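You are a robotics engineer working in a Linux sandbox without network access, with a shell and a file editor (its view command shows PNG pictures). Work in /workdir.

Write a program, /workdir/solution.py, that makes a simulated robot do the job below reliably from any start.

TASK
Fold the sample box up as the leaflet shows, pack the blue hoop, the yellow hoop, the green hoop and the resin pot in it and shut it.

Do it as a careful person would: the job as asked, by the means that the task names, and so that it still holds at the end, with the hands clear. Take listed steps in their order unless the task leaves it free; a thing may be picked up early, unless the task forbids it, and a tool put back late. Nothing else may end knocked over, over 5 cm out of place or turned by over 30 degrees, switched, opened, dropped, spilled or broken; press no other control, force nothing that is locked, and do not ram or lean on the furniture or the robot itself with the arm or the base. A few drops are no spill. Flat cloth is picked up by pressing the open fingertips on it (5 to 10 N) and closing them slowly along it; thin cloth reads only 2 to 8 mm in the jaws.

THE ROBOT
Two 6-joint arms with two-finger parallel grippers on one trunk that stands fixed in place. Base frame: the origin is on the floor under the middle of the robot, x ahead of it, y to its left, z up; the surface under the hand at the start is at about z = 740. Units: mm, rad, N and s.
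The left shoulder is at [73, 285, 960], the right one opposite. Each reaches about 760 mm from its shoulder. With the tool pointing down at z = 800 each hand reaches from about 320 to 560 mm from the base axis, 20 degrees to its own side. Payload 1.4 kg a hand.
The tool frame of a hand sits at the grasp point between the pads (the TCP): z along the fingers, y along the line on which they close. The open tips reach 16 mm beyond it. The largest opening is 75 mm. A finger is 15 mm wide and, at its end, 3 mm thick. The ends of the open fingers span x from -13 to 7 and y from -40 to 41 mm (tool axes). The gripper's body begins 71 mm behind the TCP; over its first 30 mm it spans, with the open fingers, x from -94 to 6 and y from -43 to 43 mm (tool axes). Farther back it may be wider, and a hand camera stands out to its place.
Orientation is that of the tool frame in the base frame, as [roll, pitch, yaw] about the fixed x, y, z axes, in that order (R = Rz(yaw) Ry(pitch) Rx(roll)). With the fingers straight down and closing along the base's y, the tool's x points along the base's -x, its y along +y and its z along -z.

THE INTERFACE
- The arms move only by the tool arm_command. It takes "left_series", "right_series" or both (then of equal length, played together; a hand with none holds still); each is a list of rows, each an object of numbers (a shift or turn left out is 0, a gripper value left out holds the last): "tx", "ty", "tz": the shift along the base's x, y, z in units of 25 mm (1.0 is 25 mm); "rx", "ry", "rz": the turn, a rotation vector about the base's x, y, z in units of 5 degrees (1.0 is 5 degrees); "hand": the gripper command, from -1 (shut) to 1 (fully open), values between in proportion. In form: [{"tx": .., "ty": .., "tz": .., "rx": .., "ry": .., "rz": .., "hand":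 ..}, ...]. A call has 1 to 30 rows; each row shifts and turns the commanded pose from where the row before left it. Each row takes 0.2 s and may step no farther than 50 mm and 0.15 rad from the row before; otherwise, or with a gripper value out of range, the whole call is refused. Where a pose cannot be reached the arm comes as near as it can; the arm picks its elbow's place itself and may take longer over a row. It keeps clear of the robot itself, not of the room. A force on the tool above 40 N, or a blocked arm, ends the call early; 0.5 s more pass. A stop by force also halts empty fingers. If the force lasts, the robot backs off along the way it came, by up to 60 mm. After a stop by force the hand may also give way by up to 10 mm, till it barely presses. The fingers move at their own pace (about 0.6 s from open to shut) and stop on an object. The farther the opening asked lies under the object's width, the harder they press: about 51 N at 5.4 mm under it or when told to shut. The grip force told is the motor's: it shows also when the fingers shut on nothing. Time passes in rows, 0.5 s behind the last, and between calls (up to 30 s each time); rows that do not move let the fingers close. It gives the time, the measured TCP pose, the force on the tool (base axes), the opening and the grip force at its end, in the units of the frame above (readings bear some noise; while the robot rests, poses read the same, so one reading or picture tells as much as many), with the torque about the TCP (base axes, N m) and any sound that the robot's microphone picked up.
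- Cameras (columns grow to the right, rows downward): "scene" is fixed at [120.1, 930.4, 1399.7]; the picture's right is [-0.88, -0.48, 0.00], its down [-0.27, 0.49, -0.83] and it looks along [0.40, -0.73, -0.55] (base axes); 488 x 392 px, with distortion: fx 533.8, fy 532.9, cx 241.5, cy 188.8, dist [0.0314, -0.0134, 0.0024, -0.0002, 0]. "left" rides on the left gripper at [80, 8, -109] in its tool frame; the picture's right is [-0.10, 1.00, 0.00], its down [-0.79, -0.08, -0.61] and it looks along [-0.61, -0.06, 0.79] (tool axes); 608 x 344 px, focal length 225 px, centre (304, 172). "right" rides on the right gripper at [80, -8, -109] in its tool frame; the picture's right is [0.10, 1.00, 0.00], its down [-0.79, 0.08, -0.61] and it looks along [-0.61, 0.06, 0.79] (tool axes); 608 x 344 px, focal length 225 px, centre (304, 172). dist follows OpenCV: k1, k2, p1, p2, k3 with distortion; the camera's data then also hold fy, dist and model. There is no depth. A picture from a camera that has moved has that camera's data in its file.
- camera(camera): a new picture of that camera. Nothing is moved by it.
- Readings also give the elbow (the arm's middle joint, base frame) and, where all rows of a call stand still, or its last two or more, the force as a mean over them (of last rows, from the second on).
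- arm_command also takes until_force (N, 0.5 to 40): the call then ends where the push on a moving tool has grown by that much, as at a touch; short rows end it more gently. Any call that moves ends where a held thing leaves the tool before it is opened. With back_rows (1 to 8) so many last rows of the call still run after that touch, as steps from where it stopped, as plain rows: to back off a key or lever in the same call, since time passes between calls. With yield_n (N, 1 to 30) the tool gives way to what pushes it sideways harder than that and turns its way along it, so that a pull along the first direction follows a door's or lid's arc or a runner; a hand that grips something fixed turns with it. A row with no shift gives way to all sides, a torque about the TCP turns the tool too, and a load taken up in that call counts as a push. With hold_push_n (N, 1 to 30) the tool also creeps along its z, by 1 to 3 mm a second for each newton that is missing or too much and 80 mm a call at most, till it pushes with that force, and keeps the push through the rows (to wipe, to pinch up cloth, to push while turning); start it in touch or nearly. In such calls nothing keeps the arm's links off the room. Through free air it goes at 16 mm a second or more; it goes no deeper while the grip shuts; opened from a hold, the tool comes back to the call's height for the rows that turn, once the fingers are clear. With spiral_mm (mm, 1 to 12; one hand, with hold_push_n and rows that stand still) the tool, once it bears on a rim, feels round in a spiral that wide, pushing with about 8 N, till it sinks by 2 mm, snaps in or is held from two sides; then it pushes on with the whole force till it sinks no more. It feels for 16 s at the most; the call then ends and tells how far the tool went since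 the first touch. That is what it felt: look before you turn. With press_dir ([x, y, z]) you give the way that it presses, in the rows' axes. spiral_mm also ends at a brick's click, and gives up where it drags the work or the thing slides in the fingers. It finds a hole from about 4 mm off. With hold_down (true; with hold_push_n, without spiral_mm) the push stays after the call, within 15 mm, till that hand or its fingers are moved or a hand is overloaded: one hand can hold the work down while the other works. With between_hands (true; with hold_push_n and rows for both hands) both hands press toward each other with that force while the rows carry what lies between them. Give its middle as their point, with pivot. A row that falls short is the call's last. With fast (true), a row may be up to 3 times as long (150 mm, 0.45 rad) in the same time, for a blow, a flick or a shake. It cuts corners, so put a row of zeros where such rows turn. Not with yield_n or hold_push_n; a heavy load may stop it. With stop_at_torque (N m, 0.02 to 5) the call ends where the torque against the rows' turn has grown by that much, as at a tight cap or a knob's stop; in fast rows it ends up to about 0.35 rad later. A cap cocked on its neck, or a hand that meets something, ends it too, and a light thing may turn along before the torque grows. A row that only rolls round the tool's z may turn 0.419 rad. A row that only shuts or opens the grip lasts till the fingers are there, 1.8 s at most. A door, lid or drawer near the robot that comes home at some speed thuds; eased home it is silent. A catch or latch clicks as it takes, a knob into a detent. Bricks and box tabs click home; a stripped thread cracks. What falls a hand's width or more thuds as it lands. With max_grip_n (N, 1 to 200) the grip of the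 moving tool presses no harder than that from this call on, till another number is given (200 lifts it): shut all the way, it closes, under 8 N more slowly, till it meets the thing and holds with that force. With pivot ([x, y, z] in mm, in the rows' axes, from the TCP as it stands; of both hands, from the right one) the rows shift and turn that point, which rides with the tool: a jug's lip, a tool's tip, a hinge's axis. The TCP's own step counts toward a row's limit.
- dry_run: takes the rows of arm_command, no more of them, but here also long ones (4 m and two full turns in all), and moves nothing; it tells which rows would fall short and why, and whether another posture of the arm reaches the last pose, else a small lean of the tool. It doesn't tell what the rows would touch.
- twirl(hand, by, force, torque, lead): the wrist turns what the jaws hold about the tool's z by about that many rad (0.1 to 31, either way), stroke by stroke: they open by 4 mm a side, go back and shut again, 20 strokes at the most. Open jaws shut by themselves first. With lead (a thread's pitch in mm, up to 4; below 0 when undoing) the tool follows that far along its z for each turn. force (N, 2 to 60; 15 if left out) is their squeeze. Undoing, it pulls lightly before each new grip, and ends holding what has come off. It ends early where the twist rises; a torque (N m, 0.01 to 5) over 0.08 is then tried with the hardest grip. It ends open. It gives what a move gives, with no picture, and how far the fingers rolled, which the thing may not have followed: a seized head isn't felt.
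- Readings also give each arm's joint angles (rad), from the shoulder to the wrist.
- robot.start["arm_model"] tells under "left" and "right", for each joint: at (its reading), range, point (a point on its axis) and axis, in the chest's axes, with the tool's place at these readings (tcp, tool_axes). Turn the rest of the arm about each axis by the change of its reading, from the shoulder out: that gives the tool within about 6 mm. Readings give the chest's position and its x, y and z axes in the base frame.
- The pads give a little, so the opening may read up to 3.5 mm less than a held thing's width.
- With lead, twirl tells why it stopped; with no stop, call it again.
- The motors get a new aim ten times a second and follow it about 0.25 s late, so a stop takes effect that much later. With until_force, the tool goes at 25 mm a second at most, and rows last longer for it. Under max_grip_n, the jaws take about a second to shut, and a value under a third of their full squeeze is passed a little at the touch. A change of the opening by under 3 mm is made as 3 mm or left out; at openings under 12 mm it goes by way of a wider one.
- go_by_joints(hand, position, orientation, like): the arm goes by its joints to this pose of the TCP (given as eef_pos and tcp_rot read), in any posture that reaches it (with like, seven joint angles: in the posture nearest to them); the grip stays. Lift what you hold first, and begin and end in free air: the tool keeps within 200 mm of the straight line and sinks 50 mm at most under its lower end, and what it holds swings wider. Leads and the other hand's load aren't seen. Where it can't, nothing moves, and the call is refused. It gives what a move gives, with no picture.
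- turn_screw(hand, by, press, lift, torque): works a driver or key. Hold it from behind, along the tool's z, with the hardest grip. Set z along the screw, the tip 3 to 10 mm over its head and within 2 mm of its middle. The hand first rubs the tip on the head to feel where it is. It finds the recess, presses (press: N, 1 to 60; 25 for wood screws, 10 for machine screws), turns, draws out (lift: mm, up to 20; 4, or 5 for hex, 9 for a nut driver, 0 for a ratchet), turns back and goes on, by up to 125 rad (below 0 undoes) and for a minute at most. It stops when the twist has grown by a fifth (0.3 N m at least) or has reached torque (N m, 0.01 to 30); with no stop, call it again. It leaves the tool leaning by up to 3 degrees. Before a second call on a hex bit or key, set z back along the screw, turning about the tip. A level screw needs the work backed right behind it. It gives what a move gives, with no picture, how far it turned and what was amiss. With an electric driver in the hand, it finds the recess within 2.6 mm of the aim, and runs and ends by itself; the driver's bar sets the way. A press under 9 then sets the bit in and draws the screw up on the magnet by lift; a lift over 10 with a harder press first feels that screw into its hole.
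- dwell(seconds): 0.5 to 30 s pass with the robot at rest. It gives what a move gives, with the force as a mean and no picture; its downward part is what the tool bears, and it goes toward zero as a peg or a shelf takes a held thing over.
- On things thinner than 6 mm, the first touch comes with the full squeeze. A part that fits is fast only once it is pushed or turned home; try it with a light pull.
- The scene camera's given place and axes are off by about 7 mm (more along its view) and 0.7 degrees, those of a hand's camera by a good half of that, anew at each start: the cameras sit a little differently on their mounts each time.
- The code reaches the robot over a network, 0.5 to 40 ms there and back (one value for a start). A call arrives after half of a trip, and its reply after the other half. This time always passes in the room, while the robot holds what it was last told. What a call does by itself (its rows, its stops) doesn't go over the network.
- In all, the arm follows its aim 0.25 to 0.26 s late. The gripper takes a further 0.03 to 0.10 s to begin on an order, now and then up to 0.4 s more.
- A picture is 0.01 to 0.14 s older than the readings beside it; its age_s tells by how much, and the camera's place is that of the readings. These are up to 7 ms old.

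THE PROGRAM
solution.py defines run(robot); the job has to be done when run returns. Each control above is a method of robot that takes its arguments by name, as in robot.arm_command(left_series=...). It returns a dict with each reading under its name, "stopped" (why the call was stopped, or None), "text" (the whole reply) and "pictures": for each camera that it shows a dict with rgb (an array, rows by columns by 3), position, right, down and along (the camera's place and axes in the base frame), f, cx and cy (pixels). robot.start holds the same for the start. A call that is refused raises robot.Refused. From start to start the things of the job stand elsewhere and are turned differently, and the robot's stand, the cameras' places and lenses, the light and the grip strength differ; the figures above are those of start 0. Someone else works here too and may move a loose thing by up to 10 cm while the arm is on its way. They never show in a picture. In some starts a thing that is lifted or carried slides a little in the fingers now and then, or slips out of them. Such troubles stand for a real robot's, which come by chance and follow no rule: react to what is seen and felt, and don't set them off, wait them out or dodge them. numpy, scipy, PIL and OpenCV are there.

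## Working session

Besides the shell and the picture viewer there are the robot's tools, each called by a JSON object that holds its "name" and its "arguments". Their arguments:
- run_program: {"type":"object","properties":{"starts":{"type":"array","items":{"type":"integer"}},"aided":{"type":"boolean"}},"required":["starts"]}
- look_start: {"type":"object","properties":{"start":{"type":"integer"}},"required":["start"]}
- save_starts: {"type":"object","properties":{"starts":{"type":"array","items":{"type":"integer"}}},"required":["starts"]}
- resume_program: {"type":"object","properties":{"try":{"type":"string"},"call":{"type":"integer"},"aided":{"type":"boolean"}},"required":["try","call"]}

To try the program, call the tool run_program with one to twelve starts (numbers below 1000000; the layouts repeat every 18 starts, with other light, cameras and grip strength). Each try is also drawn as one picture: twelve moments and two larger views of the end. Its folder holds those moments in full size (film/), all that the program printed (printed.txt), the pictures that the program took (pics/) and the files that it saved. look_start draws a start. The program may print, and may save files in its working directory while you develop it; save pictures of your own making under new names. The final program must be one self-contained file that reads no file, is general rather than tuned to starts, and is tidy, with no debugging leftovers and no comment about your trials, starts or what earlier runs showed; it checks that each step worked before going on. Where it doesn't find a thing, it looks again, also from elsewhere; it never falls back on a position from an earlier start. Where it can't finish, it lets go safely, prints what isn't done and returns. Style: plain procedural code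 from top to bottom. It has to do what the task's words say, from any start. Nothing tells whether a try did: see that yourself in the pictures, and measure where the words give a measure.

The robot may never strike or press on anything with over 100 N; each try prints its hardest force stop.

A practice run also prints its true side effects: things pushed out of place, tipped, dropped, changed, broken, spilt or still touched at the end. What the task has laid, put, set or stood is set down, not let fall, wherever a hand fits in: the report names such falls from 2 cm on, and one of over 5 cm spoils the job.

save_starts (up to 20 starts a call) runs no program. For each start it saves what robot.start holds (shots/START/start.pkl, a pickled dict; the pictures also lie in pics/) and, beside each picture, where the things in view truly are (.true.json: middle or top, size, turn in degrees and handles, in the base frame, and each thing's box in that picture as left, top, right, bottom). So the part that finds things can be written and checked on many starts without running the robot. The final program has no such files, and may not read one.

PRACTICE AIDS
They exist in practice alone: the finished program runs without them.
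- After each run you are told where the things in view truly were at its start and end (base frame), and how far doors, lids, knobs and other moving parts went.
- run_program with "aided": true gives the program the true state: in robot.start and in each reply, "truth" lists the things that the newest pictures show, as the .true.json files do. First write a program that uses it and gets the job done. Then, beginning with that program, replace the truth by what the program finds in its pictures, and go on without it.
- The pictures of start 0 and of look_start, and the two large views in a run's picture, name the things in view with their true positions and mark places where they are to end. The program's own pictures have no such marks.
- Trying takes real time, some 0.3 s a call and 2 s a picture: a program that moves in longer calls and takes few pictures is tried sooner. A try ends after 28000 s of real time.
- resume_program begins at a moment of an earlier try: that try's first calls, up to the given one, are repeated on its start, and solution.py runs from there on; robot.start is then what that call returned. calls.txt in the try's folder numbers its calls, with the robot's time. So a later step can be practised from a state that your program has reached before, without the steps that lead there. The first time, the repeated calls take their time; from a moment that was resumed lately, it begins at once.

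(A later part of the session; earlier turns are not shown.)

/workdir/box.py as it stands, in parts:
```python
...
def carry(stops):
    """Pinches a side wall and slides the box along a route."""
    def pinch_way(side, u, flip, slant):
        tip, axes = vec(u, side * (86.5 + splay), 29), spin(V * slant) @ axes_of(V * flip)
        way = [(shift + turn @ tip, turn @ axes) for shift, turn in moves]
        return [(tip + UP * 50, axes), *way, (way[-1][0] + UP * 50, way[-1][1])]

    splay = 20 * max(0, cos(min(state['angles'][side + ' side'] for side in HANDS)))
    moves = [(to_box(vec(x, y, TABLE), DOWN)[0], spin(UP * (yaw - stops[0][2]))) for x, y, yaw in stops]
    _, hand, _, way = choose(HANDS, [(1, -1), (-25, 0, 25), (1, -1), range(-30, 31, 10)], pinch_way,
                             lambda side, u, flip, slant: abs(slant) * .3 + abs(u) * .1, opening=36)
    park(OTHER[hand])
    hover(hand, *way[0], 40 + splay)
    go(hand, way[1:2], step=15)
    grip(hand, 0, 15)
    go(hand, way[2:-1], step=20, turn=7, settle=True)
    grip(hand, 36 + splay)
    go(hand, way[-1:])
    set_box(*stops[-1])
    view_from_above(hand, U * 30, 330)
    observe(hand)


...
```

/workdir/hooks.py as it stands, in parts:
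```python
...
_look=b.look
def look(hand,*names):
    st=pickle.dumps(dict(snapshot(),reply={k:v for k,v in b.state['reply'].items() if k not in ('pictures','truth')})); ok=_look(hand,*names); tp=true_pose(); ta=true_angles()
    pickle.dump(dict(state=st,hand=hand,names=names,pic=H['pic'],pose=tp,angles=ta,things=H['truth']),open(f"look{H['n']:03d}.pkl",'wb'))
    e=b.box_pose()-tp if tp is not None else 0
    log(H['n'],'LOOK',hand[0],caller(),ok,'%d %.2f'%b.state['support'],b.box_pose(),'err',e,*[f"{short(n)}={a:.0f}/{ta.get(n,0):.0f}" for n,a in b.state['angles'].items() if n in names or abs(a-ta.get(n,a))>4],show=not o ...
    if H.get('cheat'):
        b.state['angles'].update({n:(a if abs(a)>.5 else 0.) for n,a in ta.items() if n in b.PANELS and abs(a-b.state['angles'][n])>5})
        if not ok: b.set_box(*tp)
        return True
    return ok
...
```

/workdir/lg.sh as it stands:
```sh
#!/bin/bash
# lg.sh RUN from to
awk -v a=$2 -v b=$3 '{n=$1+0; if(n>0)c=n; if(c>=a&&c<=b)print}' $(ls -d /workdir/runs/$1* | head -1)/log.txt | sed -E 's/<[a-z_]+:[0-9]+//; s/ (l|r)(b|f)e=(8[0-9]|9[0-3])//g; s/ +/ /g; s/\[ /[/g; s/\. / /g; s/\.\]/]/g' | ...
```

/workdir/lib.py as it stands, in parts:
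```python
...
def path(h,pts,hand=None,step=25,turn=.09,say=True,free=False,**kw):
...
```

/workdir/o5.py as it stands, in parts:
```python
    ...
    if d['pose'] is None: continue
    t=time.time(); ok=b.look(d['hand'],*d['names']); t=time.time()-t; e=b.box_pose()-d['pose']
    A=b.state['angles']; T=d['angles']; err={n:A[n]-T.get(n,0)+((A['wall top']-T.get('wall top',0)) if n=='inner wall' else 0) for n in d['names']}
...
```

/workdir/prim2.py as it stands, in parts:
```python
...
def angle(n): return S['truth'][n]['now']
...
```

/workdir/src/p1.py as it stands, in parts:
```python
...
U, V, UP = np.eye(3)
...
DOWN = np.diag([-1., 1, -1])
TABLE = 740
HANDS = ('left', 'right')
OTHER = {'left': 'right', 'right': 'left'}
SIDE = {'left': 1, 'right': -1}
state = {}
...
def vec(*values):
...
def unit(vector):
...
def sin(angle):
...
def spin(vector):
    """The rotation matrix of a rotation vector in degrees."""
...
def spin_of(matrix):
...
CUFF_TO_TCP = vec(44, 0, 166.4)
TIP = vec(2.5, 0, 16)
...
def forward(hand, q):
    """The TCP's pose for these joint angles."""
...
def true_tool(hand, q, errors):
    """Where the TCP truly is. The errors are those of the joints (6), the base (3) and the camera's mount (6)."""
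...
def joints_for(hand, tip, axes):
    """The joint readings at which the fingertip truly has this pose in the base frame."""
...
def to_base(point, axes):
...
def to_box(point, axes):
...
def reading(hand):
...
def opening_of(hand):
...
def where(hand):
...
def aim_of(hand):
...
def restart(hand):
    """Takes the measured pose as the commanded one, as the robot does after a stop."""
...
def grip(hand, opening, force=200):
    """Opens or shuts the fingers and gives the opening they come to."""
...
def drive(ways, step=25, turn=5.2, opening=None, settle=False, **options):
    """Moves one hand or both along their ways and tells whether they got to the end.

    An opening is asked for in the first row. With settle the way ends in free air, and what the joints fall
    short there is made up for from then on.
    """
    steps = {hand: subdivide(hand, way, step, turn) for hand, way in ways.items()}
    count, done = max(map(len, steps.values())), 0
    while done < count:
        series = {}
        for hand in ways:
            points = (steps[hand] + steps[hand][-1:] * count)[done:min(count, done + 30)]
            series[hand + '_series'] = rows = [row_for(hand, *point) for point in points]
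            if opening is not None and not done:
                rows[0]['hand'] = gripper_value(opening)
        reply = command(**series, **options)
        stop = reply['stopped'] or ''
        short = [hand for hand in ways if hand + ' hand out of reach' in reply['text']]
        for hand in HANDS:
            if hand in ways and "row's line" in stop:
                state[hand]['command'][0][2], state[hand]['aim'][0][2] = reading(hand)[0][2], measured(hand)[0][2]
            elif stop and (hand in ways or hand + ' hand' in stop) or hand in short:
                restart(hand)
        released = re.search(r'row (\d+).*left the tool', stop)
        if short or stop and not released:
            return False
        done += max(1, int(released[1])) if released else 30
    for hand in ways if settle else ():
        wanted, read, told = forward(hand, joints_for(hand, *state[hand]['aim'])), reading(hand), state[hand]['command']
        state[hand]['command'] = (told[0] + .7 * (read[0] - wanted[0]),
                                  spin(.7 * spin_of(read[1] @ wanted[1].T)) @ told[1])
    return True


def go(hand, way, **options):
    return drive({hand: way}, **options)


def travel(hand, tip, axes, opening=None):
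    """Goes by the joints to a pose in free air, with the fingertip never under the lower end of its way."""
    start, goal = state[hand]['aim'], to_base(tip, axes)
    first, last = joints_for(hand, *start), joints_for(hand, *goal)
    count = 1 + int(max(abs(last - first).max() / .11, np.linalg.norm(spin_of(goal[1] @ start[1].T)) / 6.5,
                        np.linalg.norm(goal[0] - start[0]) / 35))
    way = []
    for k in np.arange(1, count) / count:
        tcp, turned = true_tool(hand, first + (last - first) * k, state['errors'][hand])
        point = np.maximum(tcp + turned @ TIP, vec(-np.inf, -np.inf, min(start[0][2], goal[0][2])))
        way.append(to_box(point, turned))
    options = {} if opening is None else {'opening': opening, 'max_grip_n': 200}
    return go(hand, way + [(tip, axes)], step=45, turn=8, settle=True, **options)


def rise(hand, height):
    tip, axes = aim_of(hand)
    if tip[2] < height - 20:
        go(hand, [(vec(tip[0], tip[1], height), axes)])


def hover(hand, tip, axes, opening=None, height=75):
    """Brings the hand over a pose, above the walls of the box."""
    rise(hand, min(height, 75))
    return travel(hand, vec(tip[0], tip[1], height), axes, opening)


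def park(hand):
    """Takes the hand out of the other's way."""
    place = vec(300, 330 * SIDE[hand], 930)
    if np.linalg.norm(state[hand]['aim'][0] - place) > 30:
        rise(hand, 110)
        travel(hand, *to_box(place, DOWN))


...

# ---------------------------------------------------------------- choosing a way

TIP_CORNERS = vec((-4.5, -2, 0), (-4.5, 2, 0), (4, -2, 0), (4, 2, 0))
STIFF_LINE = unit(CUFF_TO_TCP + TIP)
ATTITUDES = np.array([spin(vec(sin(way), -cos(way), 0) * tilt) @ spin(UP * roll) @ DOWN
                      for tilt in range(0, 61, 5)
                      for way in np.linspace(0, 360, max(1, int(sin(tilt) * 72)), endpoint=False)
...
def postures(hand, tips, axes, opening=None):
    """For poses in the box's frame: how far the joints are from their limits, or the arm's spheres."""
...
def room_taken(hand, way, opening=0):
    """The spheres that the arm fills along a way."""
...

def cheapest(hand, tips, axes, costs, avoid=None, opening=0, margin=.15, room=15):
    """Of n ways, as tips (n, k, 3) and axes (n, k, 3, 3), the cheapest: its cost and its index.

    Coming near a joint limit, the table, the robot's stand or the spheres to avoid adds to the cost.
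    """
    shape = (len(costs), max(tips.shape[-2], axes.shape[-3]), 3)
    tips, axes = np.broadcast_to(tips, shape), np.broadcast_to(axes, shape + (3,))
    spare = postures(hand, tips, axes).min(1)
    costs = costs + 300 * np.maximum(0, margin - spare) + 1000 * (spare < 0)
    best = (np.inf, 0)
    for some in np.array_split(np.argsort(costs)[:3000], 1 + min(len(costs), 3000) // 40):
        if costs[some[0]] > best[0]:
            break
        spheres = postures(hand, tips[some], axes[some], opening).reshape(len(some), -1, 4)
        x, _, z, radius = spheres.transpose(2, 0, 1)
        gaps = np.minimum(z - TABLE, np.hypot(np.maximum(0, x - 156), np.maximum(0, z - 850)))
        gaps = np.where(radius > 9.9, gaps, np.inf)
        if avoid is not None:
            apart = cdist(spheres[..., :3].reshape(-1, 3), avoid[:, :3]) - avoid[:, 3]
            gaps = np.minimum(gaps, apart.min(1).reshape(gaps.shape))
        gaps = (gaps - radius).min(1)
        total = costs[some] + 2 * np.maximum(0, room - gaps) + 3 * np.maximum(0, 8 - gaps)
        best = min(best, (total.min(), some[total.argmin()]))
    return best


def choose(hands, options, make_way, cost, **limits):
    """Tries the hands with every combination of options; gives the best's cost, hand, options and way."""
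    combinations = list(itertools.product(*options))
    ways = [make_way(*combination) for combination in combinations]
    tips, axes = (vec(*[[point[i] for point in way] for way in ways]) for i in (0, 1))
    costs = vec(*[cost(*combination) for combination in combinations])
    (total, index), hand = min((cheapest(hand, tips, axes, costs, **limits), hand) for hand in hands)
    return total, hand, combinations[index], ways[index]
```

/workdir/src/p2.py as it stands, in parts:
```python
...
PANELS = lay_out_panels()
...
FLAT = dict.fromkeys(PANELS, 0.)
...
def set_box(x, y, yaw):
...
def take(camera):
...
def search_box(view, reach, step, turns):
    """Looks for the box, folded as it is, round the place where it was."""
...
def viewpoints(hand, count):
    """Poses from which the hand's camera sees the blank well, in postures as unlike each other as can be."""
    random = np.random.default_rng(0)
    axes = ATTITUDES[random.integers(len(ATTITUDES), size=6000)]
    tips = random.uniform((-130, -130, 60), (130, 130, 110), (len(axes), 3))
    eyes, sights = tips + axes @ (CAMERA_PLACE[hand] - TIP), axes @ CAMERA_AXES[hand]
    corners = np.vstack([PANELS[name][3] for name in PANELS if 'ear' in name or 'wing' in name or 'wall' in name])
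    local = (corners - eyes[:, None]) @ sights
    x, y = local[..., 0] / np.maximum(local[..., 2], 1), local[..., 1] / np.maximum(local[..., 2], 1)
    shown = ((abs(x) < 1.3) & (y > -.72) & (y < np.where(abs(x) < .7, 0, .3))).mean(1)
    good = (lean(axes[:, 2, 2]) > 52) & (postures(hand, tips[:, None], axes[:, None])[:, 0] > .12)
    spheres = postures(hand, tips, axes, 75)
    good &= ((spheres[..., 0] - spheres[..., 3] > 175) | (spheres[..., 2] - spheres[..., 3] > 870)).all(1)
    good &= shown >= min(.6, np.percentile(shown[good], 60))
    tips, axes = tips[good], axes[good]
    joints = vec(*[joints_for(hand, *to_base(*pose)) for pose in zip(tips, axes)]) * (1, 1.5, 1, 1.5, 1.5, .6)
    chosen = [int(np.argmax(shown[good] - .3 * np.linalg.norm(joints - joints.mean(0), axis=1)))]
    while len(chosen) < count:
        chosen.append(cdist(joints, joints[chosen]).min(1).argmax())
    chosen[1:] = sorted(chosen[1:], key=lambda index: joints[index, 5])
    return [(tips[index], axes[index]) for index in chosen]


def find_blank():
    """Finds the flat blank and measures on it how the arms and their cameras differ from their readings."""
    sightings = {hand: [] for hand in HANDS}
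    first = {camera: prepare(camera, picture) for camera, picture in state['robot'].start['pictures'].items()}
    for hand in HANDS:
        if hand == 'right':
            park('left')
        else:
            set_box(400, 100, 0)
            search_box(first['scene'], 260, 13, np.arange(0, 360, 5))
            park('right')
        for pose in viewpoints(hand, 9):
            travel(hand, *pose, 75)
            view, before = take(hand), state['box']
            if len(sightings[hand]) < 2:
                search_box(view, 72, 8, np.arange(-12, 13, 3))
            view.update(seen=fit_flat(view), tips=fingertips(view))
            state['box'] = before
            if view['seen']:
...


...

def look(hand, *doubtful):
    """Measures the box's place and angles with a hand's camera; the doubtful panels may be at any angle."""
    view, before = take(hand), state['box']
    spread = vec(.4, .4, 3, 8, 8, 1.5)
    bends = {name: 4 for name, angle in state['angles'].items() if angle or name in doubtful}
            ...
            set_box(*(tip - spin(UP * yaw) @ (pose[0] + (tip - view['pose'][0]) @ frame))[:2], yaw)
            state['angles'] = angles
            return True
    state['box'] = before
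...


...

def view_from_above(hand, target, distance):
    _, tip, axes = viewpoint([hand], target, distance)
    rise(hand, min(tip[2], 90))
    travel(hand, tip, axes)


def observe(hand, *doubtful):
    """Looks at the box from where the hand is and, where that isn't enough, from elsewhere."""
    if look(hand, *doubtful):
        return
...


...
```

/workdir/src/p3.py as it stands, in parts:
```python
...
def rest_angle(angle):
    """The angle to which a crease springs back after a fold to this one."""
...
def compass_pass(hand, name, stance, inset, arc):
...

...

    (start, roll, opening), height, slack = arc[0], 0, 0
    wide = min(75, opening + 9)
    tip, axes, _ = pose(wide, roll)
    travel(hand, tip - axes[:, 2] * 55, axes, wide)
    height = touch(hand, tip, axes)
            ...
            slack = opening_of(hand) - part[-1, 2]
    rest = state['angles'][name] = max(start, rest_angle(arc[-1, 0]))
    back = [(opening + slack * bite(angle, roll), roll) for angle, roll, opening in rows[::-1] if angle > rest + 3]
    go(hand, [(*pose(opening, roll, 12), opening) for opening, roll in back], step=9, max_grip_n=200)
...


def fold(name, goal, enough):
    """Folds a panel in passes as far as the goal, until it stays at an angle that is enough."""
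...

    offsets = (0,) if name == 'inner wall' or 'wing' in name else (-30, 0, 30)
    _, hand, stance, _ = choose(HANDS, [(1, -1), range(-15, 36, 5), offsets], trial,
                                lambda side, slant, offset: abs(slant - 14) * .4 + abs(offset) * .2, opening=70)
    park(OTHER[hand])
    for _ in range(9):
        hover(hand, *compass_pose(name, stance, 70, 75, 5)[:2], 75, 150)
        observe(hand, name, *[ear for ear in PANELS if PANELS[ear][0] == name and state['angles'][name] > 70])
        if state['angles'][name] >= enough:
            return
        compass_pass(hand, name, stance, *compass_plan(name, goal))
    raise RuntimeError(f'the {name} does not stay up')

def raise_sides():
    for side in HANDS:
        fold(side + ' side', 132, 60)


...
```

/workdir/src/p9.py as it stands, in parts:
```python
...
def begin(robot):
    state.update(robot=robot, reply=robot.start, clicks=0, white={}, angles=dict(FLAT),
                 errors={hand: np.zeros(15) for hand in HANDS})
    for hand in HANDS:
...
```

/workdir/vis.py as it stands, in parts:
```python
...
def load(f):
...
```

View /workdir/start0/pics/000_scene.png

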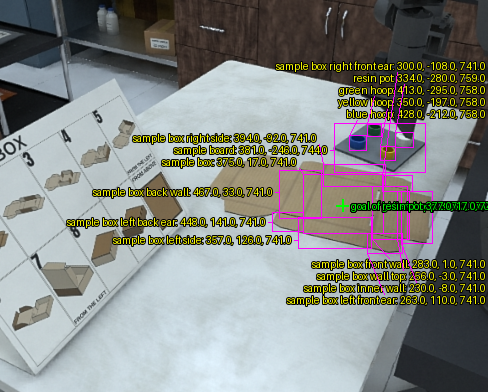

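```bash
cd /workdir && cat runs/*/printed.txt runs/*/log.txt 2>/dev/null | grep -oE "(stopped|Stopped|in row|at row|row [0-9]+|ended|out of reach).{0,150}" | sed -E 's/[0-9.-]+/N/g' | sort | uniq -c | sort -rn | head -20; python3 -c "
import json
t=json.load(open('shots/0/pics/000_scene.true.json')) if __import__('os').path.exists('shots/0/pics/000_scene.true.json') else None
print(str(t)[:1800])"; ls shots/0 shots/0/* | head -20
```

```text
    166 out of reach, approached as far as the arm can: row N (row N: the arm would meet the other arm; short by N mm and N rad) 
     46 out of reach, approached as far as the arm can: row N (row N: the arm would meet the other arm; short by N mm and N rad)
      8 stopped in row N (right hand): the held thing left the tool; the commanded pose is now the
      8 stopped in row N (left hand): the held thing left the tool; the commanded pose is now the 
      7 stopped in row N (left hand): the force on the tool passed its limit at N N (the readings are from after the stop); the commanded pose is now the measured o
      4 stopped in row N (left hand): the force on the tool passed its limit at N N (the readings
      4 stopped in row N (left hand): the force on the tool changed by as much as was asked; the c N
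      4 out of reach, approached as far as the arm can: row N (row N: joint N at its end (N is at the shoulder); short by N mm and N rad) 
      3 stopped in row N (right hand): the force on the tool passed its limit at N N (the readings are from after the stop); the commanded pose is now the measured 
      3 stopped in row N (left hand): the force on the tool changed by as much as w |  N N N N N
      3 row N steps farther than a row can; nothing moved
      2 stopped in row N (right hand): the force on the tool passed its limit at N N (the re | fw=N iw=N lbe=N lfe=N ls=N rbe=N rfe=N rs=N wt=N N N N
      2 stopped in row N (left hand): the held thing left the tool; the commanded pose is now the measured one
      2 stopped in row N (left hand): the force on the tool passed its limit at N N (the reading
      2 out of reach, approached as far as the arm can: row N (row N: the arm would meet the robot's body; short by N mm and N rad)
      1 stopped': None, 'text': 'left hand would fall short: row N, N, N, N, N, N, N, N, N, N (row N: joint N at its end (N is at the shoulder); short by N mm an
      1 stopped', 'text', 'left hand would fall short', 'truth', 'pictures']) left hand would fall short: row N, N, N, N, N, N (row N: the arm would meet the 
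      1 stopped in row N (right hand): the force on the tool passed its limit at N | fw=N lbe=N lfe=N ls=N N N N N N
      1 stopped in row N (right hand): the force on the tool changed by as much as was asked; the  N
      1 stopped in row N (right hand): the force on the tool changed by as much as  | ls=N N N N N N
{'time_s': 0.0, 'things': [{'name': 'sample box', 'centre': [375.0, 17.0, 741.0], 'size': [173.0, 138.0, 3.0], 'yaw': -80.0, 'tilt': 0, 'foot_top_z': [740.0, 743.0], 'box': [303, 174, 383, 233]}, {'name': 'blue hoop', 'centre': [428.0, -212.0, 758.0], 'size': [40.0, 40.0, 20.0], 'yaw': 169.0, 'tilt': 0, 'foot_top_z': [748.0, 768.0], 'box': [349, 135, 366, 150]}, {'name': 'sample box inside', 'top': [377.0, 17.0, 743.0], 'size': [146.0, 101.0], 'yaw': -80.0}, {'name': 'yellow hoop', 'centre': [350.0, -197.0, 758.0], 'size': [32.0, 32.0, 20.0], 'yaw': 169.0, 'tilt': 0, 'foot_top_z': [748.0, 768.0], 'box': [380, 146, 395, 160]}, {'name': 'green hoop', 'centre': [413.0, -295.0, 758.0], 'size': [32.0, 32.0, 20.0], 'yaw': 169.0, 'tilt': 0, 'foot_top_z': [748.0, 768.0], 'box': [367, 124, 381, 136]}, {'name': 'resin pot', 'centre': [334.0, -280.0, 759.0], 'size': [40.0, 40.0, 22.0], 'yaw': 169.0, 'tilt': 0, 'foot_top_z': [748.0, 770.0], 'box': [395, 132, 413, 147]}, {'name': 'sample box front wall', 'centre': [283.0, 1.0, 741.0], 'moves': 'turns', 'axis': [-0.17, 0.99, 0.0], 'pivot': [307.0, 5.0, 741.0], 'now': -0.0, 'shut_open': [90.0, 0.0], 'box': [372, 186, 407, 239]}, {'name': 'sample box wall top', 'centre': [256.0, -3.0, 741.0], 'moves': 'turns', 'axis': [-0.17, 0.99, 0.0], 'pivot': [260.0, -3.0, 741.0], 'now': -0.0, 'shut_open': [90.0, 0.0], 'box': [397, 191, 409, 239]}, {'name': 'sample box inner wall', 'centre': [230.0, -8.0, 741.0], 'handles': [[214.0, -11.0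, 741.0]], 'moves': 'turns', 'axis': [-0.17, 0.99, 0.0], 'pivot': [253.0, -4.0, 741.0], 'now': -0.0, 'shut_open': [90.0, 0.0], 'box': [401, 191, 432, 243]}, {'name': 'sample box left front ear', 'centre': [263.0, 110.0, 741.0], 'handles': [[242.0, 97.0, 741.0]], 'moves': 'turns', 'axis': [-0.17, 0.99, 0.0], 'pivot'
shots/0/start.pkl

shots/0:
pics
start.pkl

shots/0/pics:
000_left.json
000_left.png
000_left.true.json
000_right.json
000_right.png
000_right.true.json
000_scene.json
000_scene.png
000_scene.true.json
```

```bash
cd /workdir && cp -r src old/src_ctx7 && python3 - <<'E'
import re
s=open('src/p1.py').read()
def rep(a,b):
    global s
    assert s.count(a)==1,(s.count(a),a)
    s=s.replace(a,b)
rep('''    """Moves one hand or both along their ways and tells whether they got to the end.

    An opening is asked for in the first row.''','''    """Moves one hand or both along their ways, and raises an error where they are held up.

    An opening is asked for in the first row.''')
rep('''        short = [hand for hand in ways if hand + ' hand out of reach' in reply['text']]
''','''        short = [hand for hand in ways if hand + ' hand out of reach' in reply['text']]
        missed = max([np.linalg.norm(reading(hand)[0] - state[hand]['command'][0]) for hand in short], default=0)
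''')
rep('''        if short or stop and not released:
            return False
''','''        if 'as was asked' in stop:
            return
        if missed > 30 or stop and not released and "row's line" not in stop:
            raise RuntimeError(f'the arm was held up ({stop or "out of reach"})')
''')
rep('''                                  spin(.7 * spin_of(read[1] @ wanted[1].T)) @ told[1])
    return True
''','''                                  spin(.7 * spin_of(read[1] @ wanted[1].T)) @ told[1])
''')
rep('''    return drive({hand: way}, **options)''','''    drive({hand: way}, **options)''')
a=s.index('def travel('); b=s.index('def rise(')
s=s[:a]+'''def parking_pose(hand):
    return to_box(vec(300, 330 * SIDE[hand], 930), DOWN)


def joint_way(hand, goal, detour):
    """The poses of a way by the joints that bends toward the parking pose and is never under its lower end."""
    start, errors = aim_of(hand), state['errors'][hand]
    first, last, parked = (joints_for(hand, *to_base(*pose)) for pose in (start, goal, parking_pose(hand)))
    shares = np.linspace(0, 1, 41)[:, None]
    straight = first + (last - first) * shares
    joints = straight + detour * np.sin(np.pi * shares) * (parked - straight) * (1, 1, 1, 1, 1, 0)
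    tcp, axes = forward(hand, joints)
    pace = np.max([abs(np.diff(joints, axis=0)).max(1) / .11, np.linalg.norm(np.diff(tcp, axis=0), axis=1) / 35,
                   np.linalg.norm(spin_of(axes[1:] @ axes[:-1].swapaxes(1, 2)), axis=1) / 6.5], 0)
    pace, way = np.r_[0, np.cumsum(pace)], []
    for share in np.linspace(0, pace[-1], int(pace[-1]) + 2)[1:-1]:
        tcp, axes = true_tool(hand, vec(*[np.interp(share, pace, column) for column in joints.T]), errors)
        tip, axes = to_box(tcp + axes @ TIP, axes)
        way.append((vec(tip[0], tip[1], max(tip[2], min(start[0][2], goal[0][2]))), axes))
    return way + [goal]


def travel(hand, tip, axes, opening=None):
    """Goes by the joints to a pose in free air, round the other arm."""
    def gap(way):
        own = room_taken(hand, way, 75)
        return (cdist(own[:, :3], other[:, :3]) - own[:, 3:] - other[:, 3]).min()

    other = room_taken(OTHER[hand], [aim_of(OTHER[hand])], opening_of(OTHER[hand]))
    enough = min(30, gap([aim_of(hand), (tip, axes)]) - 3)
    way = max((joint_way(hand, (tip, axes), detour) for detour in (0, .25, .5, .75, 1)),
              key=lambda way: min(gap(way), enough))
    options = {} if opening is None else {'opening': opening, 'max_grip_n': 200}
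    go(hand, way, step=45, turn=8, settle=True, **options)


'''+s[b:]
rep('''    return travel(hand, vec(tip[0], tip[1], height), axes, opening)''','''    travel(hand, vec(tip[0], tip[1], height), axes, opening)''')
rep('''    place = vec(300, 330 * SIDE[hand], 930)
    if np.linalg.norm(state[hand]['aim'][0] - place) > 30:
        rise(hand, 110)
        travel(hand, *to_box(place, DOWN))
''','''    if np.linalg.norm(aim_of(hand)[0] - parking_pose(hand)[0]) > 30:
        rise(hand, 110)
        travel(hand, *parking_pose(hand))
''')
rep('''

# ---------------------------------------------------------------- choosing a way
''','''

def withdraw():
    """Opens the fingers a little, draws them back along themselves and parks both hands, the higher one first."""
    hands = sorted(HANDS, key=lambda hand: -where(hand)[0][2])
    for hand in hands:
        restart(hand)
        tip, axes = where(hand)
        if tip[2] < 140:
            grip(hand, opening_of(hand) + 12)
            go(hand, [(tip + unit(UP - axes[:, 2]) * 60, axes)], step=12)
    for hand in hands:
        park(hand)


# ---------------------------------------------------------------- choosing a way
''')
rep('''STIFF_LINE = unit(CUFF_TO_TCP + TIP)
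''','''STIFF_LINE = unit(CUFF_TO_TCP + TIP)
GRID_ORIGIN, GRID_STEP, GRID_SIZE = vec(0, -500, 700), 10, (80, 100, 65)
''')
a=s.index('def cheapest('); b=s.index('def choose(')
s=s[:a]+'''def obstacles(*spheres):
    """A grid of the distances from these spheres, up to 90 mm."""
    grid = np.full(GRID_SIZE, 90.)
    for *centre, radius in np.vstack(spheres):
        cell, reach = (centre - GRID_ORIGIN) / GRID_STEP, (radius + 90) / GRID_STEP
        window = tuple(map(slice, *np.clip([cell - reach, cell + reach + 1], 0, GRID_SIZE).astype(int)))
        x, y, z = ((index - middle) ** 2 for index, middle in zip(np.ogrid[window], cell))
        grid[window] = np.minimum(grid[window], np.sqrt(x + y + z) * GRID_STEP - radius)
    return grid


def cheapest(hand, tips, axes, costs, avoid=None, opening=0, margin=.15, room=15):
    """Of n ways, as tips (n, k, 3) and axes (n, k, 3, 3), the cheapest: its cost and its index.

    Coming near a joint limit, the table, the robot's stand or the obstacles to avoid adds to the cost.
    """
    shape = (len(costs), max(tips.shape[-2], axes.shape[-3]), 3)
    tips, axes = np.broadcast_to(tips, shape), np.broadcast_to(axes, shape + (3,))
    spare = postures(hand, tips, axes).min(1)
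    costs = costs + 300 * np.maximum(0, margin - spare) + 1000 * (spare < 0)
    best = (np.inf, 0)
    for some in np.array_split(np.argsort(costs), 1 + len(costs) // 100):
        if costs[some[0]] > best[0]:
            break
        spheres = postures(hand, tips[some], axes[some], opening).reshape(len(some), -1, 4)
        x, _, z, radius = spheres.transpose(2, 0, 1)
        gaps = np.minimum(z - TABLE, np.hypot(np.maximum(0, x - 156), np.maximum(0, z - 850)))
        gaps = np.where(radius > 9.9, gaps, np.inf)
        if avoid is not None:
            cells = ((spheres[..., :3] - GRID_ORIGIN) / GRID_STEP).transpose(2, 0, 1)
            gaps = np.minimum(gaps, map_coordinates(avoid, cells, order=1, cval=90))
        gaps = (gaps - radius).min(1)
        total = costs[some] + 2 * np.maximum(0, room - gaps) + 3 * np.maximum(0, 8 - gaps)
        best = min(best, (total.min(), some[total.argmin()]))
    return best


'''+s[b:]
open('src/p1.py','w').write(s)

s=open('src/p2.py').read()
rep('''def look(hand, *doubtful):
    """Measures the box's place and angles with a hand's camera; the doubtful panels may be at any angle."""
    view, before = take(hand), state['box']
''','''def expect(angles):
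    """Notes the angles that panels should have come to; the next look tells whether they have."""
    state['angles'].update(angles)
    state['doubtful'] = [*dict.fromkeys([*state['doubtful'], *angles])]


def look(hand):
    """Measures the box's place and angles with a hand's camera; the doubtful panels may be at any angle."""
    view, before, doubtful = take(hand), state['box'], state['doubtful']
''')
rep('''            state['angles'] = angles
            return True''','''            state.update(angles=angles, doubtful=[])
            return True''')
rep('''def observe(hand, *doubtful):
    """Looks at the box from where the hand is and, where that isn't enough, from elsewhere."""
    if look(hand, *doubtful):''','''def observe(hand):
    """Looks at the box from where the hand is and, where that isn't enough, from elsewhere."""
    if look(hand):''')
rep("        if look(hand, *doubtful):","        if look(hand):")
rep('''def view_from_above(hand, target, distance):
    _, tip''','''def view_from_above(hand, target, distance):
    park(OTHER[hand])
    _, tip''')
rep('''        good &= shown >= min''' if False else '''    good &= shown >= min''','''    other = room_taken(OTHER[hand], [aim_of(OTHER[hand])], 75)
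    for *centre, radius in other[other[:, 3] > 17]:
        good &= (np.linalg.norm(spheres[..., :3] - centre, axis=-1) - spheres[..., 3] > radius + 30).all(1)
    good &= shown >= min''')
rep('''        if hand == 'right':
            park('left')
        else:
            set_box(400, 100, 0)
            search_box(first['scene'], 260, 13, np.arange(0, 360, 5))
            park('right')
''','''        park(OTHER[hand])
''')
rep('''    for hand in HANDS:
        park(OTHER[hand])
        for pose''','''    search_box(first['scene'], 260, 13, np.arange(0, 360, 5))
    for hand in HANDS:
        park(OTHER[hand])
        for pose''')
open('src/p2.py','w').write(s)

s=open('src/p3.py').read()
rep('''    rest = state['angles'][name] = max(start, rest_angle(arc[-1, 0]))
''','')
rep('''    (start, roll, opening), height, slack = arc[0], 0, 0
''','''    (start, roll, opening), height, slack = arc[0], 0, 0
    rest = max(start, rest_angle(arc[-1, 0]))
    expect({name: rest})
''')
rep('''        observe(hand, name, *[ear for ear in PANELS if PANELS[ear][0] == name and state['angles'][name] > 70])
''','''        observe(hand)
''')
rep('''    _, hand, stance, _ = choose(HANDS, [(1, -1), range(-15, 36, 5), offsets], trial,''','''    if state['angles'][name] >= enough:
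        return
    _, hand, stance, _ = choose(HANDS, [(1, -1), range(-15, 36, 5), offsets], trial,''')
rep('''def raise_sides():
    for side in HANDS:
        fold(side + ' side', 132, 60)
''','''def raise_sides():
    for side in HANDS:
        fold(side + ' side', 132, 58)
''')
open('src/p3.py','w').write(s)

s=open('src/p9.py').read()
rep("angles=dict(FLAT),\n","angles=dict(FLAT), doubtful=[],\n")
rep("    for hand in HANDS:\n        restart","    set_box(400, 100, 0)\n    for hand in HANDS:\n        restart")
open('src/p9.py','w').write(s)

s=open('hooks.py').read()
rep("def look(hand,*names):\n","def look(hand):\n    names=list(b.state['doubtful'])\n")
rep("ok=_look(hand,*names)","ok=_look(hand)")
rep("        if not ok: b.set_box(*tp)\n","        if not ok: b.set_box(*tp); b.state['doubtful']=[]\n")
open('hooks.py','w').write(s)
s=open('vis.py').read()
rep("ok=b.look(d['hand'],*d['names'])","b.state['doubtful']=list(d['names']); ok=b.look(d['hand'])")
open('vis.py','w').write(s)
E
grep -n "look(" o5.py; cat o5.py; ./lg.sh 073_start1/ 153 215 230 2>/dev/null | head -5; ls runs | tail -5
```

```text
6:    t=time.time(); ok=b.look(d['hand'],*d['names']); t=time.time()-t; e=b.box_pose()-d['pose']
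import glob,sys,numpy as np,cv2,box as b,vis,time
E=[]
for f in sorted(sum([glob.glob(f'runs/{r}*/look*.pkl') for r in sys.argv[1:]],[])):
    d=vis.load(f)
    if d['pose'] is None: continue
    t=time.time(); ok=b.look(d['hand'],*d['names']); t=time.time()-t; e=b.box_pose()-d['pose']
    A=b.state['angles']; T=d['angles']; err={n:A[n]-T.get(n,0)+((A['wall top']-T.get('wall top',0)) if n=='inner wall' else 0) for n in d['names']}
    if not ok or abs(e).max()>5 or any(abs(x)>7 for x in err.values()): print(f[5:-4],ok,e.round(1),*[f"{n} {A[n]:.0f}/{T.get(n,0):.0f}" for n in err])
    if ok: E.append((*abs(e),max([0]+[abs(x) for x in err.values()]),t))
print(len(E),np.percentile(E,[50,90],axis=0))
071_start0
072_start0
073_start1
073_start16
073_start3
```

```bash
cd /workdir && sed -i "s/ok=b.look(d\['hand'\],\*d\['names'\])/b.state['doubtful']=list(d['names']); ok=b.look(d['hand'])/" o5.py; ./lg.sh 073_start3 152 260 175 | grep -v "travel\|rise" | head -70
```

```text
154 252s touch:319 R 5 [25 -50 11.8] e [-2.9 -1.7 1.3] F [-1 -1 1] o0.0 g46 | ls=65 rs=63 
155 254s touch:320 R 5 [25 -50 -2.2] e [-0.1 2.3 5.6] F [-2 -2 0] o0.0 g47 | ls=65 rs=63 
156 255s press:1026 R 5 [25 -50 3.5] e [-4 -3.5 -9 ] F [-0 -4 26] o0.0 g46 | ls=65 rs=63 
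158 259s set_sides_upright:1082 L 4 [0 114.3 30.4] e [-1.8 -1.3 1.6] F [-0 -1 1] o0.0 g44 r [-0 -4 26] | ls=65 rs=63 
159 263s set_sides_upright:1084 L 19 [0 67 36.5] e [-0.4 -1.6 -2.9] F [1 4 1] o0.0 g44 r [1 -4 26] | ls=124 rs=63 
160 265s set_sides_upright:1084 L 6 [0 55.3 26.6] e [-2 -1.5 -3 ] F [-1 8 14] o0.0 g44 r [0 -4 26] | lbe=-14 lfe=-14 ls=143 rs=63 
161 266s set_sides_upright:1084 L 4 [-0 49.8 17.7] e [-2.9 -1.1 -4.6] F [1 5 26] o0.0 g44 r [1 -3 26] | lbe=-71 lfe=-71 ls=160 rs=63 
162 271s set_sides_upright:1085 L 24 [-7.8 137.8 68 ] e [-2.1 0.8 -2.5] F [-0 -0 -0] o0.0 g44 r [1 -4 26] | lbe=-37 lfe=-37 ls=84 rs=63 
163 274s let_go:327 R 11 [20.9 -53.3 75 ] e [-2 1.2 -2.2] F [-0 1 -1] o0.0 g46 | lbe=-37 lfe=-37 ls=84 rs=63 
168 LOOK l observe:781 True 294 1.00 [417.3 178.8 -19.8] err [-0.6 2.6 0.3] ls=85/84 lfe=-36/-37 lbe=-37/-37
CHOOSE plan_overbend:1069<<lambda>:1079 0 left (-1, 10)
CHOOSE plan_overbend:1069<<lambda>:1079 14 right (-1, 35)
170 294s touch:319 L 5 [25 50 11.5] e [-0.7 -1.2 0.4] F [0 1 0] o0.0 g44 | lbe=-37 lfe=-37 ls=84 rs=63 
171 296s touch:320 L 5 [25 50 -2.5] e [0.7 -1.1 5.5] F [-0 1 2] o0.0 g44 | lbe=-37 lfe=-37 ls=84 rs=63 
172 298s press:1026 L 6 [25 50 3] e [-1.4 -0.3 -4.4] F [1 2 25] o0.0 g44 | lbe=-37 lfe=-37 ls=84 rs=63 
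174 303s set_sides_upright:1082 l [2 2 25] R 5 [-0 -116.1 28.6] e [1 2.1 0.7] F [-0 -1 0] o0.0 g46 | lbe=-37 lfe=-37 ls=84 rs=63 
175 307s set_sides_upright:1084 l [2 3 26] R 18 [0 -68.6 37.4] e [2.7 5.4 2.2] F [-0 -4 2] o0.0 g46 | lbe=-37 lfe=-37 ls=84 rs=130 
176 308s set_sides_upright:1084 l [2 2 26] R 6 [0 -56.2 27.9] e [1.5 5.3 2.2] F [-1 -9 13] o0.0 g46 | lbe=-37 lfe=-37 ls=84 rbe=-19 rfe=-19 rs=144 
177 310s set_sides_upright:1084 l [2 2 25] R 4 [-0 -50.4 19.1] e [2.2 4.7 -2.5] F [-2 -5 19] o0.0 g46 | lbe=-37 lfe=-37 ls=84 rbe=-77 rfe=-77 rs=161 
178 315s set_sides_upright:1085 l [1 2 27] R 24 [-25.8 -135.6 59.8] e [1.7 1.8 0.8] F [1 1 0] o0.0 g46 | lbe=-37 lfe=-37 ls=84 rbe=-38 rfe=-38 rs=86 
179 318s let_go:327 L 11 [24 49.6 75 ] e [0.7 -1.6 -1.6] F [0 -0 -1] o0.0 g44 | lbe=-37 lfe=-37 ls=84 rbe=-38 rfe=-38 rs=86 
184 LOOK r observe:781 True 223 1.00 [416.1 175.9 -19.5] err [-0.8 0.7 0.5] rs=86/86 rfe=-35/-38 rbe=-35/-38
SAVED set_sides_upright call 184 02:29 324s [416.1 175.9 -19.5] lbe=-37 lfe=-37 ls=84 rbe=-38 rfe=-38 rs=86
CHOOSE plan_ear:1133<<lambda>:1166 2 left (1, 5, 90)
CHOOSE plan_ear:1136<<lambda>:1166 2 left (-1, 15)
CHOOSE plan_ear:1133<<lambda>:1166 1093 right (1, -10, 60)
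CHOOSE plan_ear:1136<<lambda>:1166 1075 right (1, 10)
187 335s touch:319 R 5 [-35 -50 11.8] e [0.2 -1 1.6] F [0 -1 0] o0.0 g46 | lbe=-37 lfe=-37 ls=84 rbe=-38 rfe=-38 rs=86 
188 336s touch:320 R 5 [-35 -50 -2.2] e [0.9 2.1 7.4] F [-0 -2 2] o0.0 g46 | lbe=-37 lfe=-37 ls=84 rbe=-38 rfe=-38 rs=86 
189 338s press:1026 R 6 [-35 -50 5.2] e [-0.6 -5.2 -8.7] F [-2 -3 27] o0.0 g46 | lbe=-37 lfe=-37 ls=84 rbe=-38 rfe=-38 rs=85 
191 342s twist_ear:1144 L 4 [92.8 107.8 23.4] e [-1.8 -0.3 -1.6] F [1 -0 0] o49.6 g0 r [-2 -3 26] | lbe=-37 lfe=-37 ls=84 rbe=-38 rfe=-38 rs=85 
192 346s grip:206 L 1 [92.8 107.8 23.4] e [0.7 0.5 -2.1] F [0 2 5] o2.6 g25 r [-2 -4 27] | lbe=-38 lfe=-37 ls=87 rbe=-38 rfe=-38 rs=85 
193 352s twist_ear:1146 L 30 [70.5 55.1 26.8] e [2 -1.9 0.1] F [2 1 -1] o2.3 g24 r [-1 -3 27] | lfe=-37 ls=84 rbe=-38 rfe=-38 rs=85 
194 356s twist_ear:1146 L 14 [91.4 65.9 25.7] e [-0.5 0.4 -0.5] F [-1 0 -2] o2.3 g24 r [-3 -3 28] | lbe=42 lfe=-37 ls=84 rbe=-38 rfe=-38 rs=85 
195 356s grip:206 L 1 [91.4 65.9 25.7] e [-1.8 0.1 -0.6] F [-1 -0 0] o40.3 g0 r [-2 -3 26] | lbe=42 lfe=-37 ls=84 rbe=-38 rfe=-38 rs=85 
196 358s twist_ear:1148 L 3 [91.4 65.9 80.7] e [1.2 0.6 -1.6] F [1 -1 -1] o40.3 g0 r [-2 -3 27] | lbe=42 lfe=-37 ls=84 rbe=-38 rfe=-38 rs=85 
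198 361s sweep_ear:1154 L 4 [111 126.9 27.3] e [0 1.6 2.4] F [-3 -1 -0] o56.3 g0 r [-3 -3 27] | lbe=42 lfe=-37 ls=84 rbe=-38 rfe=-38 rs=85 
199 364s sweep_ear:1155 L 15 [65.5 84.4 32.3] e [-2 1.1 -2.5] F [2 1 0] o56.3 g0 r [-2 -3 27] | lbe=112 lfe=-37 ls=86 rbe=-38 rfe=-38 rs=85 
200 367s sweep_ear:1156 L 11 [30.7 84.5 31.4] e [2.5 -0.4 -1.4] F [3 -1 -1] o11.3 g0 r [-1 -3 26] | lbe=168 lfe=-37 ls=89 rbe=-38 rfe=-38 rs=85 
201 370s sweep_ear:1158 L 13 [88.3 76.4 31.2] e [1.4 1.7 0.2] F [-2 -0 1] o42.6 g0 r [-3 -3 27] | lfe=-37 ls=82 rbe=-38 rfe=-38 rs=85 
202 372s sweep_ear:1159 L 4 [88.3 76.4 76.2] e [2.4 1.1 -1 ] F [0 1 -0] o42.6 g0 r [-2 -3 27] | lfe=-37 ls=82 rbe=-38 rfe=-38 rs=85 
203 374s let_go:327 R 11 [-35.2 -54.9 75 ] e [1.5 2.7 -1.5] F [1 -0 -1] o0.0 g46 | lfe=-37 ls=82 rbe=-38 rfe=-38 rs=85 
207 LOOK l observe:781 True 226 1.00 [417.6 176.9 -19.8] err [-0.3 0.6 0.2]/86
CHOOSE plan_ear:1133<<lambda>:1166 0 left (-1, 0, 90)
CHOOSE plan_ear:1136<<lambda>:1166 0 left (-1, 25)
CHOOSE plan_ear:1133<<lambda>:1166 1075 right (-1, 0, 90)
CHOOSE plan_ear:1136<<lambda>:1166 1075 right (1, 25)
210 393s touch:319 R 5 [35 -50 12.3] e [1.9 0.5 0.6] F [-1 -1 1] o0.0 g46 | lfe=-37 ls=82 rbe=-38 rfe=-38 rs=85 
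211 394s touch:320 R 5 [35 -50 -1.7] e [0.7 -0.2 5 ] F [0 -1 4] o0.0 g46 | lfe=-37 ls=82 rbe=-38 rfe=-38 rs=85 
212 396s press:1026 R 6 [35 -50 3.3] e [-1.6 -6.2 -9.5] F [-1 -2 27] o0.0 g46 | lfe=-37 ls=82 rbe=-38 rfe=-38 rs=85 
214 400s twist_ear:1144 L 4 [-100.8 111.3 23.4] e [-1.2 -1.5 -0 ] F [-1 0 1] o49.6 g0 r [-1 -3 28] | lfe=-37 ls=82 rbe=-38 rfe=-38 rs=85 
215 403s grip:206 L 1 [-100.8 111.3 23.4] e [1.2 -0.3 -0.3] F [4 -0 6] o2.9 g25 r [-1 -1 27] | lfe=-38 ls=86 rbe=-38 rfe=-38 rs=85 
216 410s twist_ear:1146 L 30 [-71.5 46.8 27.7] e [-3.5 2.7 0.4] F [-1 2 2] o2.6 g22 r [0 -3 28] | ls=84 rbe=-38 rfe=-38 rs=85 
217 413s twist_ear:1146 L 14 [-97.1 59.6 26.3] e [0.3 1 0.8] F [-2 -1 3] o2.6 g22 r [-1 -2 28] | lfe=43 ls=84 rbe=-38 rfe=-38 rs=85 
218 414s grip:206 L 1 [-97.1 59.6 26.3] e [-0.2 0.6 0.6] F [-0 0 0] o40.6 g0 r [-1 -3 28] | lfe=41 ls=84 rbe=-38 rfe=-38 rs=85 
219 415s twist_ear:1148 L 3 [-97.1 59.6 81.3] e [2.3 2.5 -1.4] F [-0 0 -0] o40.6 g0 r [-1 -2 27] | lfe=41 ls=84 rbe=-38 rfe=-38 rs=85 
221 419s sweep_ear:1154 L 5 [-114.6 127.1 27.3] e [-2.3 1.2 -0.5] F [-1 -0 2] o56.5 g0 r [-1 -2 27] | lfe=41 ls=84 rbe=-38 rfe=-38 rs=85 
222 423s sweep_ear:1155 L 15 [-69 84.6 32.3] e [5.7 5.1 3.3] F [-3 0 1] o56.5 g0 r [-0 -2 28] | lfe=120 ls=83 rbe=-38 rfe=-38 rs=85 
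223 426s sweep_ear:1156 L 12 [-32.8 84.3 31.4] e [-0.1 1.2 1.1] F [-2 -0 0] o12.8 g0 r [-1 -4 28] | lfe=169 ls=84 rbe=-38 rfe=-38 rs=85 
224 429s sweep_ear:1158 L 14 [-91.7 76.7 31.2] e [2.9 0.5 2.4] F [1 -0 -1] o45.2 g0 r [0 -3 28] | ls=80 rbe=-38 rfe=-38 rs=85 
225 430s sweep_ear:1159 L 3 [-91.7 76.7 76.2] e [6.4 3.2 1.8] F [0 -0 -1] o45.2 g0 r [-0 -2 27] | ls=80 rbe=-38 rfe=-38 rs=85 
226 434s let_go:327 R 12 [33.2 -54.3 75 ] e [0.4 -2.6 -3.6] F [-1 -0 -1] o0.0 g46 | ls=80 rbe=-38 rfe=-38 rs=85 
230 LOOK l observe:781 True 244 1.00 [418 178.8 -19.3] err [0.1 1.6 -0.3]/90
CHOOSE plan_ear:1133<<lambda>:1166 2 left (1, 5, 90)
CHOOSE plan_ear:1136<<lambda>:1166 2 left (1, 15)
CHOOSE plan_ear:1133<<lambda>:1166 1075 right (1, 0, 90)
CHOOSE plan_ear:1136<<lambda>:1166 0 right (1, 10)
233 455s touch:319 R 5 [-35 25 14.2] e [2.3 0.1 3.5] F [-1 -2 -0] o0.0 g46 | ls=82 rbe=-38 rfe=-38 rs=85 
234 456s touch:320 R 5 [-35 25 0.2] e [1.3 0.6 8.7] F [-1 1 -1] o0.0 g46 | lfe=77 ls=85 rbe=-38 rfe=-38 rs=85 
235 458s press:1026 R 6 [-35 25 8.8] e [-1 -3.3 -9.1] F [-1 -2 19] o0.0 g46 | lfe=76 ls=86 rbe=-38 rfe=-38 rs=85 
```

```bash
cd /workdir && ./lg.sh 072 292 330 220 | grep -v "travel\|rise\|CHOOSE" | head -30; grep -n "def wall\|def roll\|def lock\|def front" prim2.py; grep -h -i "tab" runs/072*/printed.txt | head -3; ls runs/072*/ runs/072*/film
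```

```text
294 587s touch:319 R 5 [40 -20 11.8] e [0.6 -2.3 -0.4] F [0 -0 0] o0.0 g39 | iw=29 ls=81 rs=83 
295 589s touch:320 R 5 [40 -20 -2.2] e [1.7 0.4 4.1] F [-1 -1 2] o0.0 g39 | iw=29 ls=81 rs=83 
296 590s press:1025 R 7 [40 -20 2] e [-1.3 -6.1 -11.3] F [0 -0 30] o0.0 g39 | iw=29 ls=81 rs=83 
297 592s roll_front_wall:1191 L 2 [-184.3 55.3 28 ] e [-5.4 -4.2 -1.2] F [1 1 0] o0.0 g37 r [-1 -1 30] | iw=29 ls=81 rs=83 
298 592s roll_front_wall:1192 L 1 [-178.6 50.2 15.1] e [2 2.7 -1.4] F [-1 1 0] o0.0 g38 r [-1 -2 30] | iw=29 ls=81 rs=83 
299 596s roll_front_wall:1194 L 16 [-137.3 51.6 44 ] e [0.9 1.9 0.8] F [-4 -0 -0] o0.0 g38 r [-0 -1 29] | fw=9 iw=62 ls=81 rs=83 wt=11 
300 598s roll_front_wall:1194 L 10 [-112.5 55 71.8] e [2.8 0.6 1.2] F [-3 -1 1] o55.2 g0 r [-1 -1 29] | fw=60 iw=61 ls=81 rs=83 wt=8 
301 602s roll_front_wall:1194 L 14 [-56.8 55 61.6] e [-6.2 1.7 0.5] F [-3 -0 2] o55.2 g0 r [-1 -2 30] | fw=92 iw=72 lfe=102 ls=80 rfe=106 rs=82 wt=12 
302 604s roll_front_wall:1194 L 6 [-55.6 55 37.6] e [-2.2 -0.4 12.6] F [-6 13 28] o44.0 g0 r [-1 -2 30] | fw=92 iw=84 lfe=102 ls=81 rfe=108 rs=82 wt=14 
303 605s roll_front_wall:1194 L 5 [-64.3 55 19.9] e [6.1 -2.5 30.1] F [-2 5 11] o31.6 g0 r [-0 -1 15] | fw=91 iw=95 lfe=99 ls=83 rfe=102 rs=84 wt=10 stopped in row 5 (left hand): the force on the tool passed its limit at
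304 607s grip:206 L 1 [-58.2 52.5 50 ] e [-7.3 -0.2 -1.1] F [-3 4 9] o13.2 g31 | fw=90 iw=125 ls=85 rs=85 wt=9 
305 608s grip:206 L 1 [-58.2 52.5 50 ] e [-7.3 -0.6 -0.9] F [-1 5 8] o13.4 g12 | fw=90 iw=124 ls=85 rs=85 wt=10 
306 610s let_go:327 R 6 [42.3 -21 75 ] e [-2.1 -5.5 -10.8] F [-0 0 -1] o0.0 g40 | fw=90 iw=126 ls=85 rs=85 wt=9 
SAVED roll_front_wall call 306 02:17 610s [414.3 68.6 -19.4] fw=90 iw=126 ls=85 rs=85 wt=9
308 615s touch:319 R 1 [-62.8 -70 61 ] e [0.4 1.9 -3.3] F [-1 -2 0] o0.0 g40 | fw=90 iw=128 ls=86 rs=86 wt=7 
309 616s touch:320 R 5 [-62.8 -70 47 ] e [1.6 3.1 8.5] F [-1 -1 0] o0.0 g39 | fw=90 iw=128 ls=86 rs=86 wt=7 
310 618s press:1025 R 5 [-62.8 -70 55.5] e [12.2 -7.6 -18.3] F [1 0 2] o0.0 g40 | fw=90 iw=128 ls=86 rs=86 wt=7 
311 619s lock_front_wall:1205 R 3 [-62.8 -70 55.5] e [15 -11.6 -25.9] F [2 0 2] o0.0 g39 | fw=90 iw=129 ls=86 rs=86 wt=8 
312 620s grip:206 L 1 [-58.2 52.5 50 ] e [-8.2 -2.5 -1.2] F [1 1 -1] o22.6 g0 r [0 -2 3] | fw=89 iw=123 ls=86 rs=86 wt=6 
313 620s lock_front_wall:1209 R 1 [-62.8 -70 55.5] e [14.5 -12.2 -28.8] F [-0 -1 3] o0.0 g39 | fw=89 iw=124 ls=86 rs=86 wt=7 
314 621s lock_front_wall:1209 R 1 [-62.8 -70 55.5] e [14.4 -14.4 -30.8] F [-1 -2 2] o0.0 g39 | fw=87 iw=120 ls=85 rs=85 wt=5 
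315 622s lock_front_wall:1209 R 1 [-62.8 -70 55.5] e [15.3 -15 -33.3] F [-1 -1 3] o0.0 g40 | fw=87 iw=119 ls=85 rs=85 wt=5 
SAVED lock_front_wall call 315 02:17 622s [414.3 68.6 -19.4] fw=87 iw=119 ls=85 rs=85 wt=5
213:def wallway(s,lam,a0=15):
222:def wallplan(h,avoid=()):
226:def wall(h,way):
251:def wallway2(s,lam,v,a0=15):
257:def wallplan2(h,a0=15):
270:def wall2(h,way):
runs/072_start0/:
box_used.py
calls.txt
film
film.png
lock_front_wall.pkl
log.txt
pics
printed.txt
roll_front_wall.pkl
solution.py

runs/072_start0/film:
00_0s.png
01_27s.png
02_53s.png
03_97s.png
04_124s.png
05_157s.png
06_198s.png
07_248s.png
08_312s.png
09_427s.png
10_531s.png
11_622s.png
```

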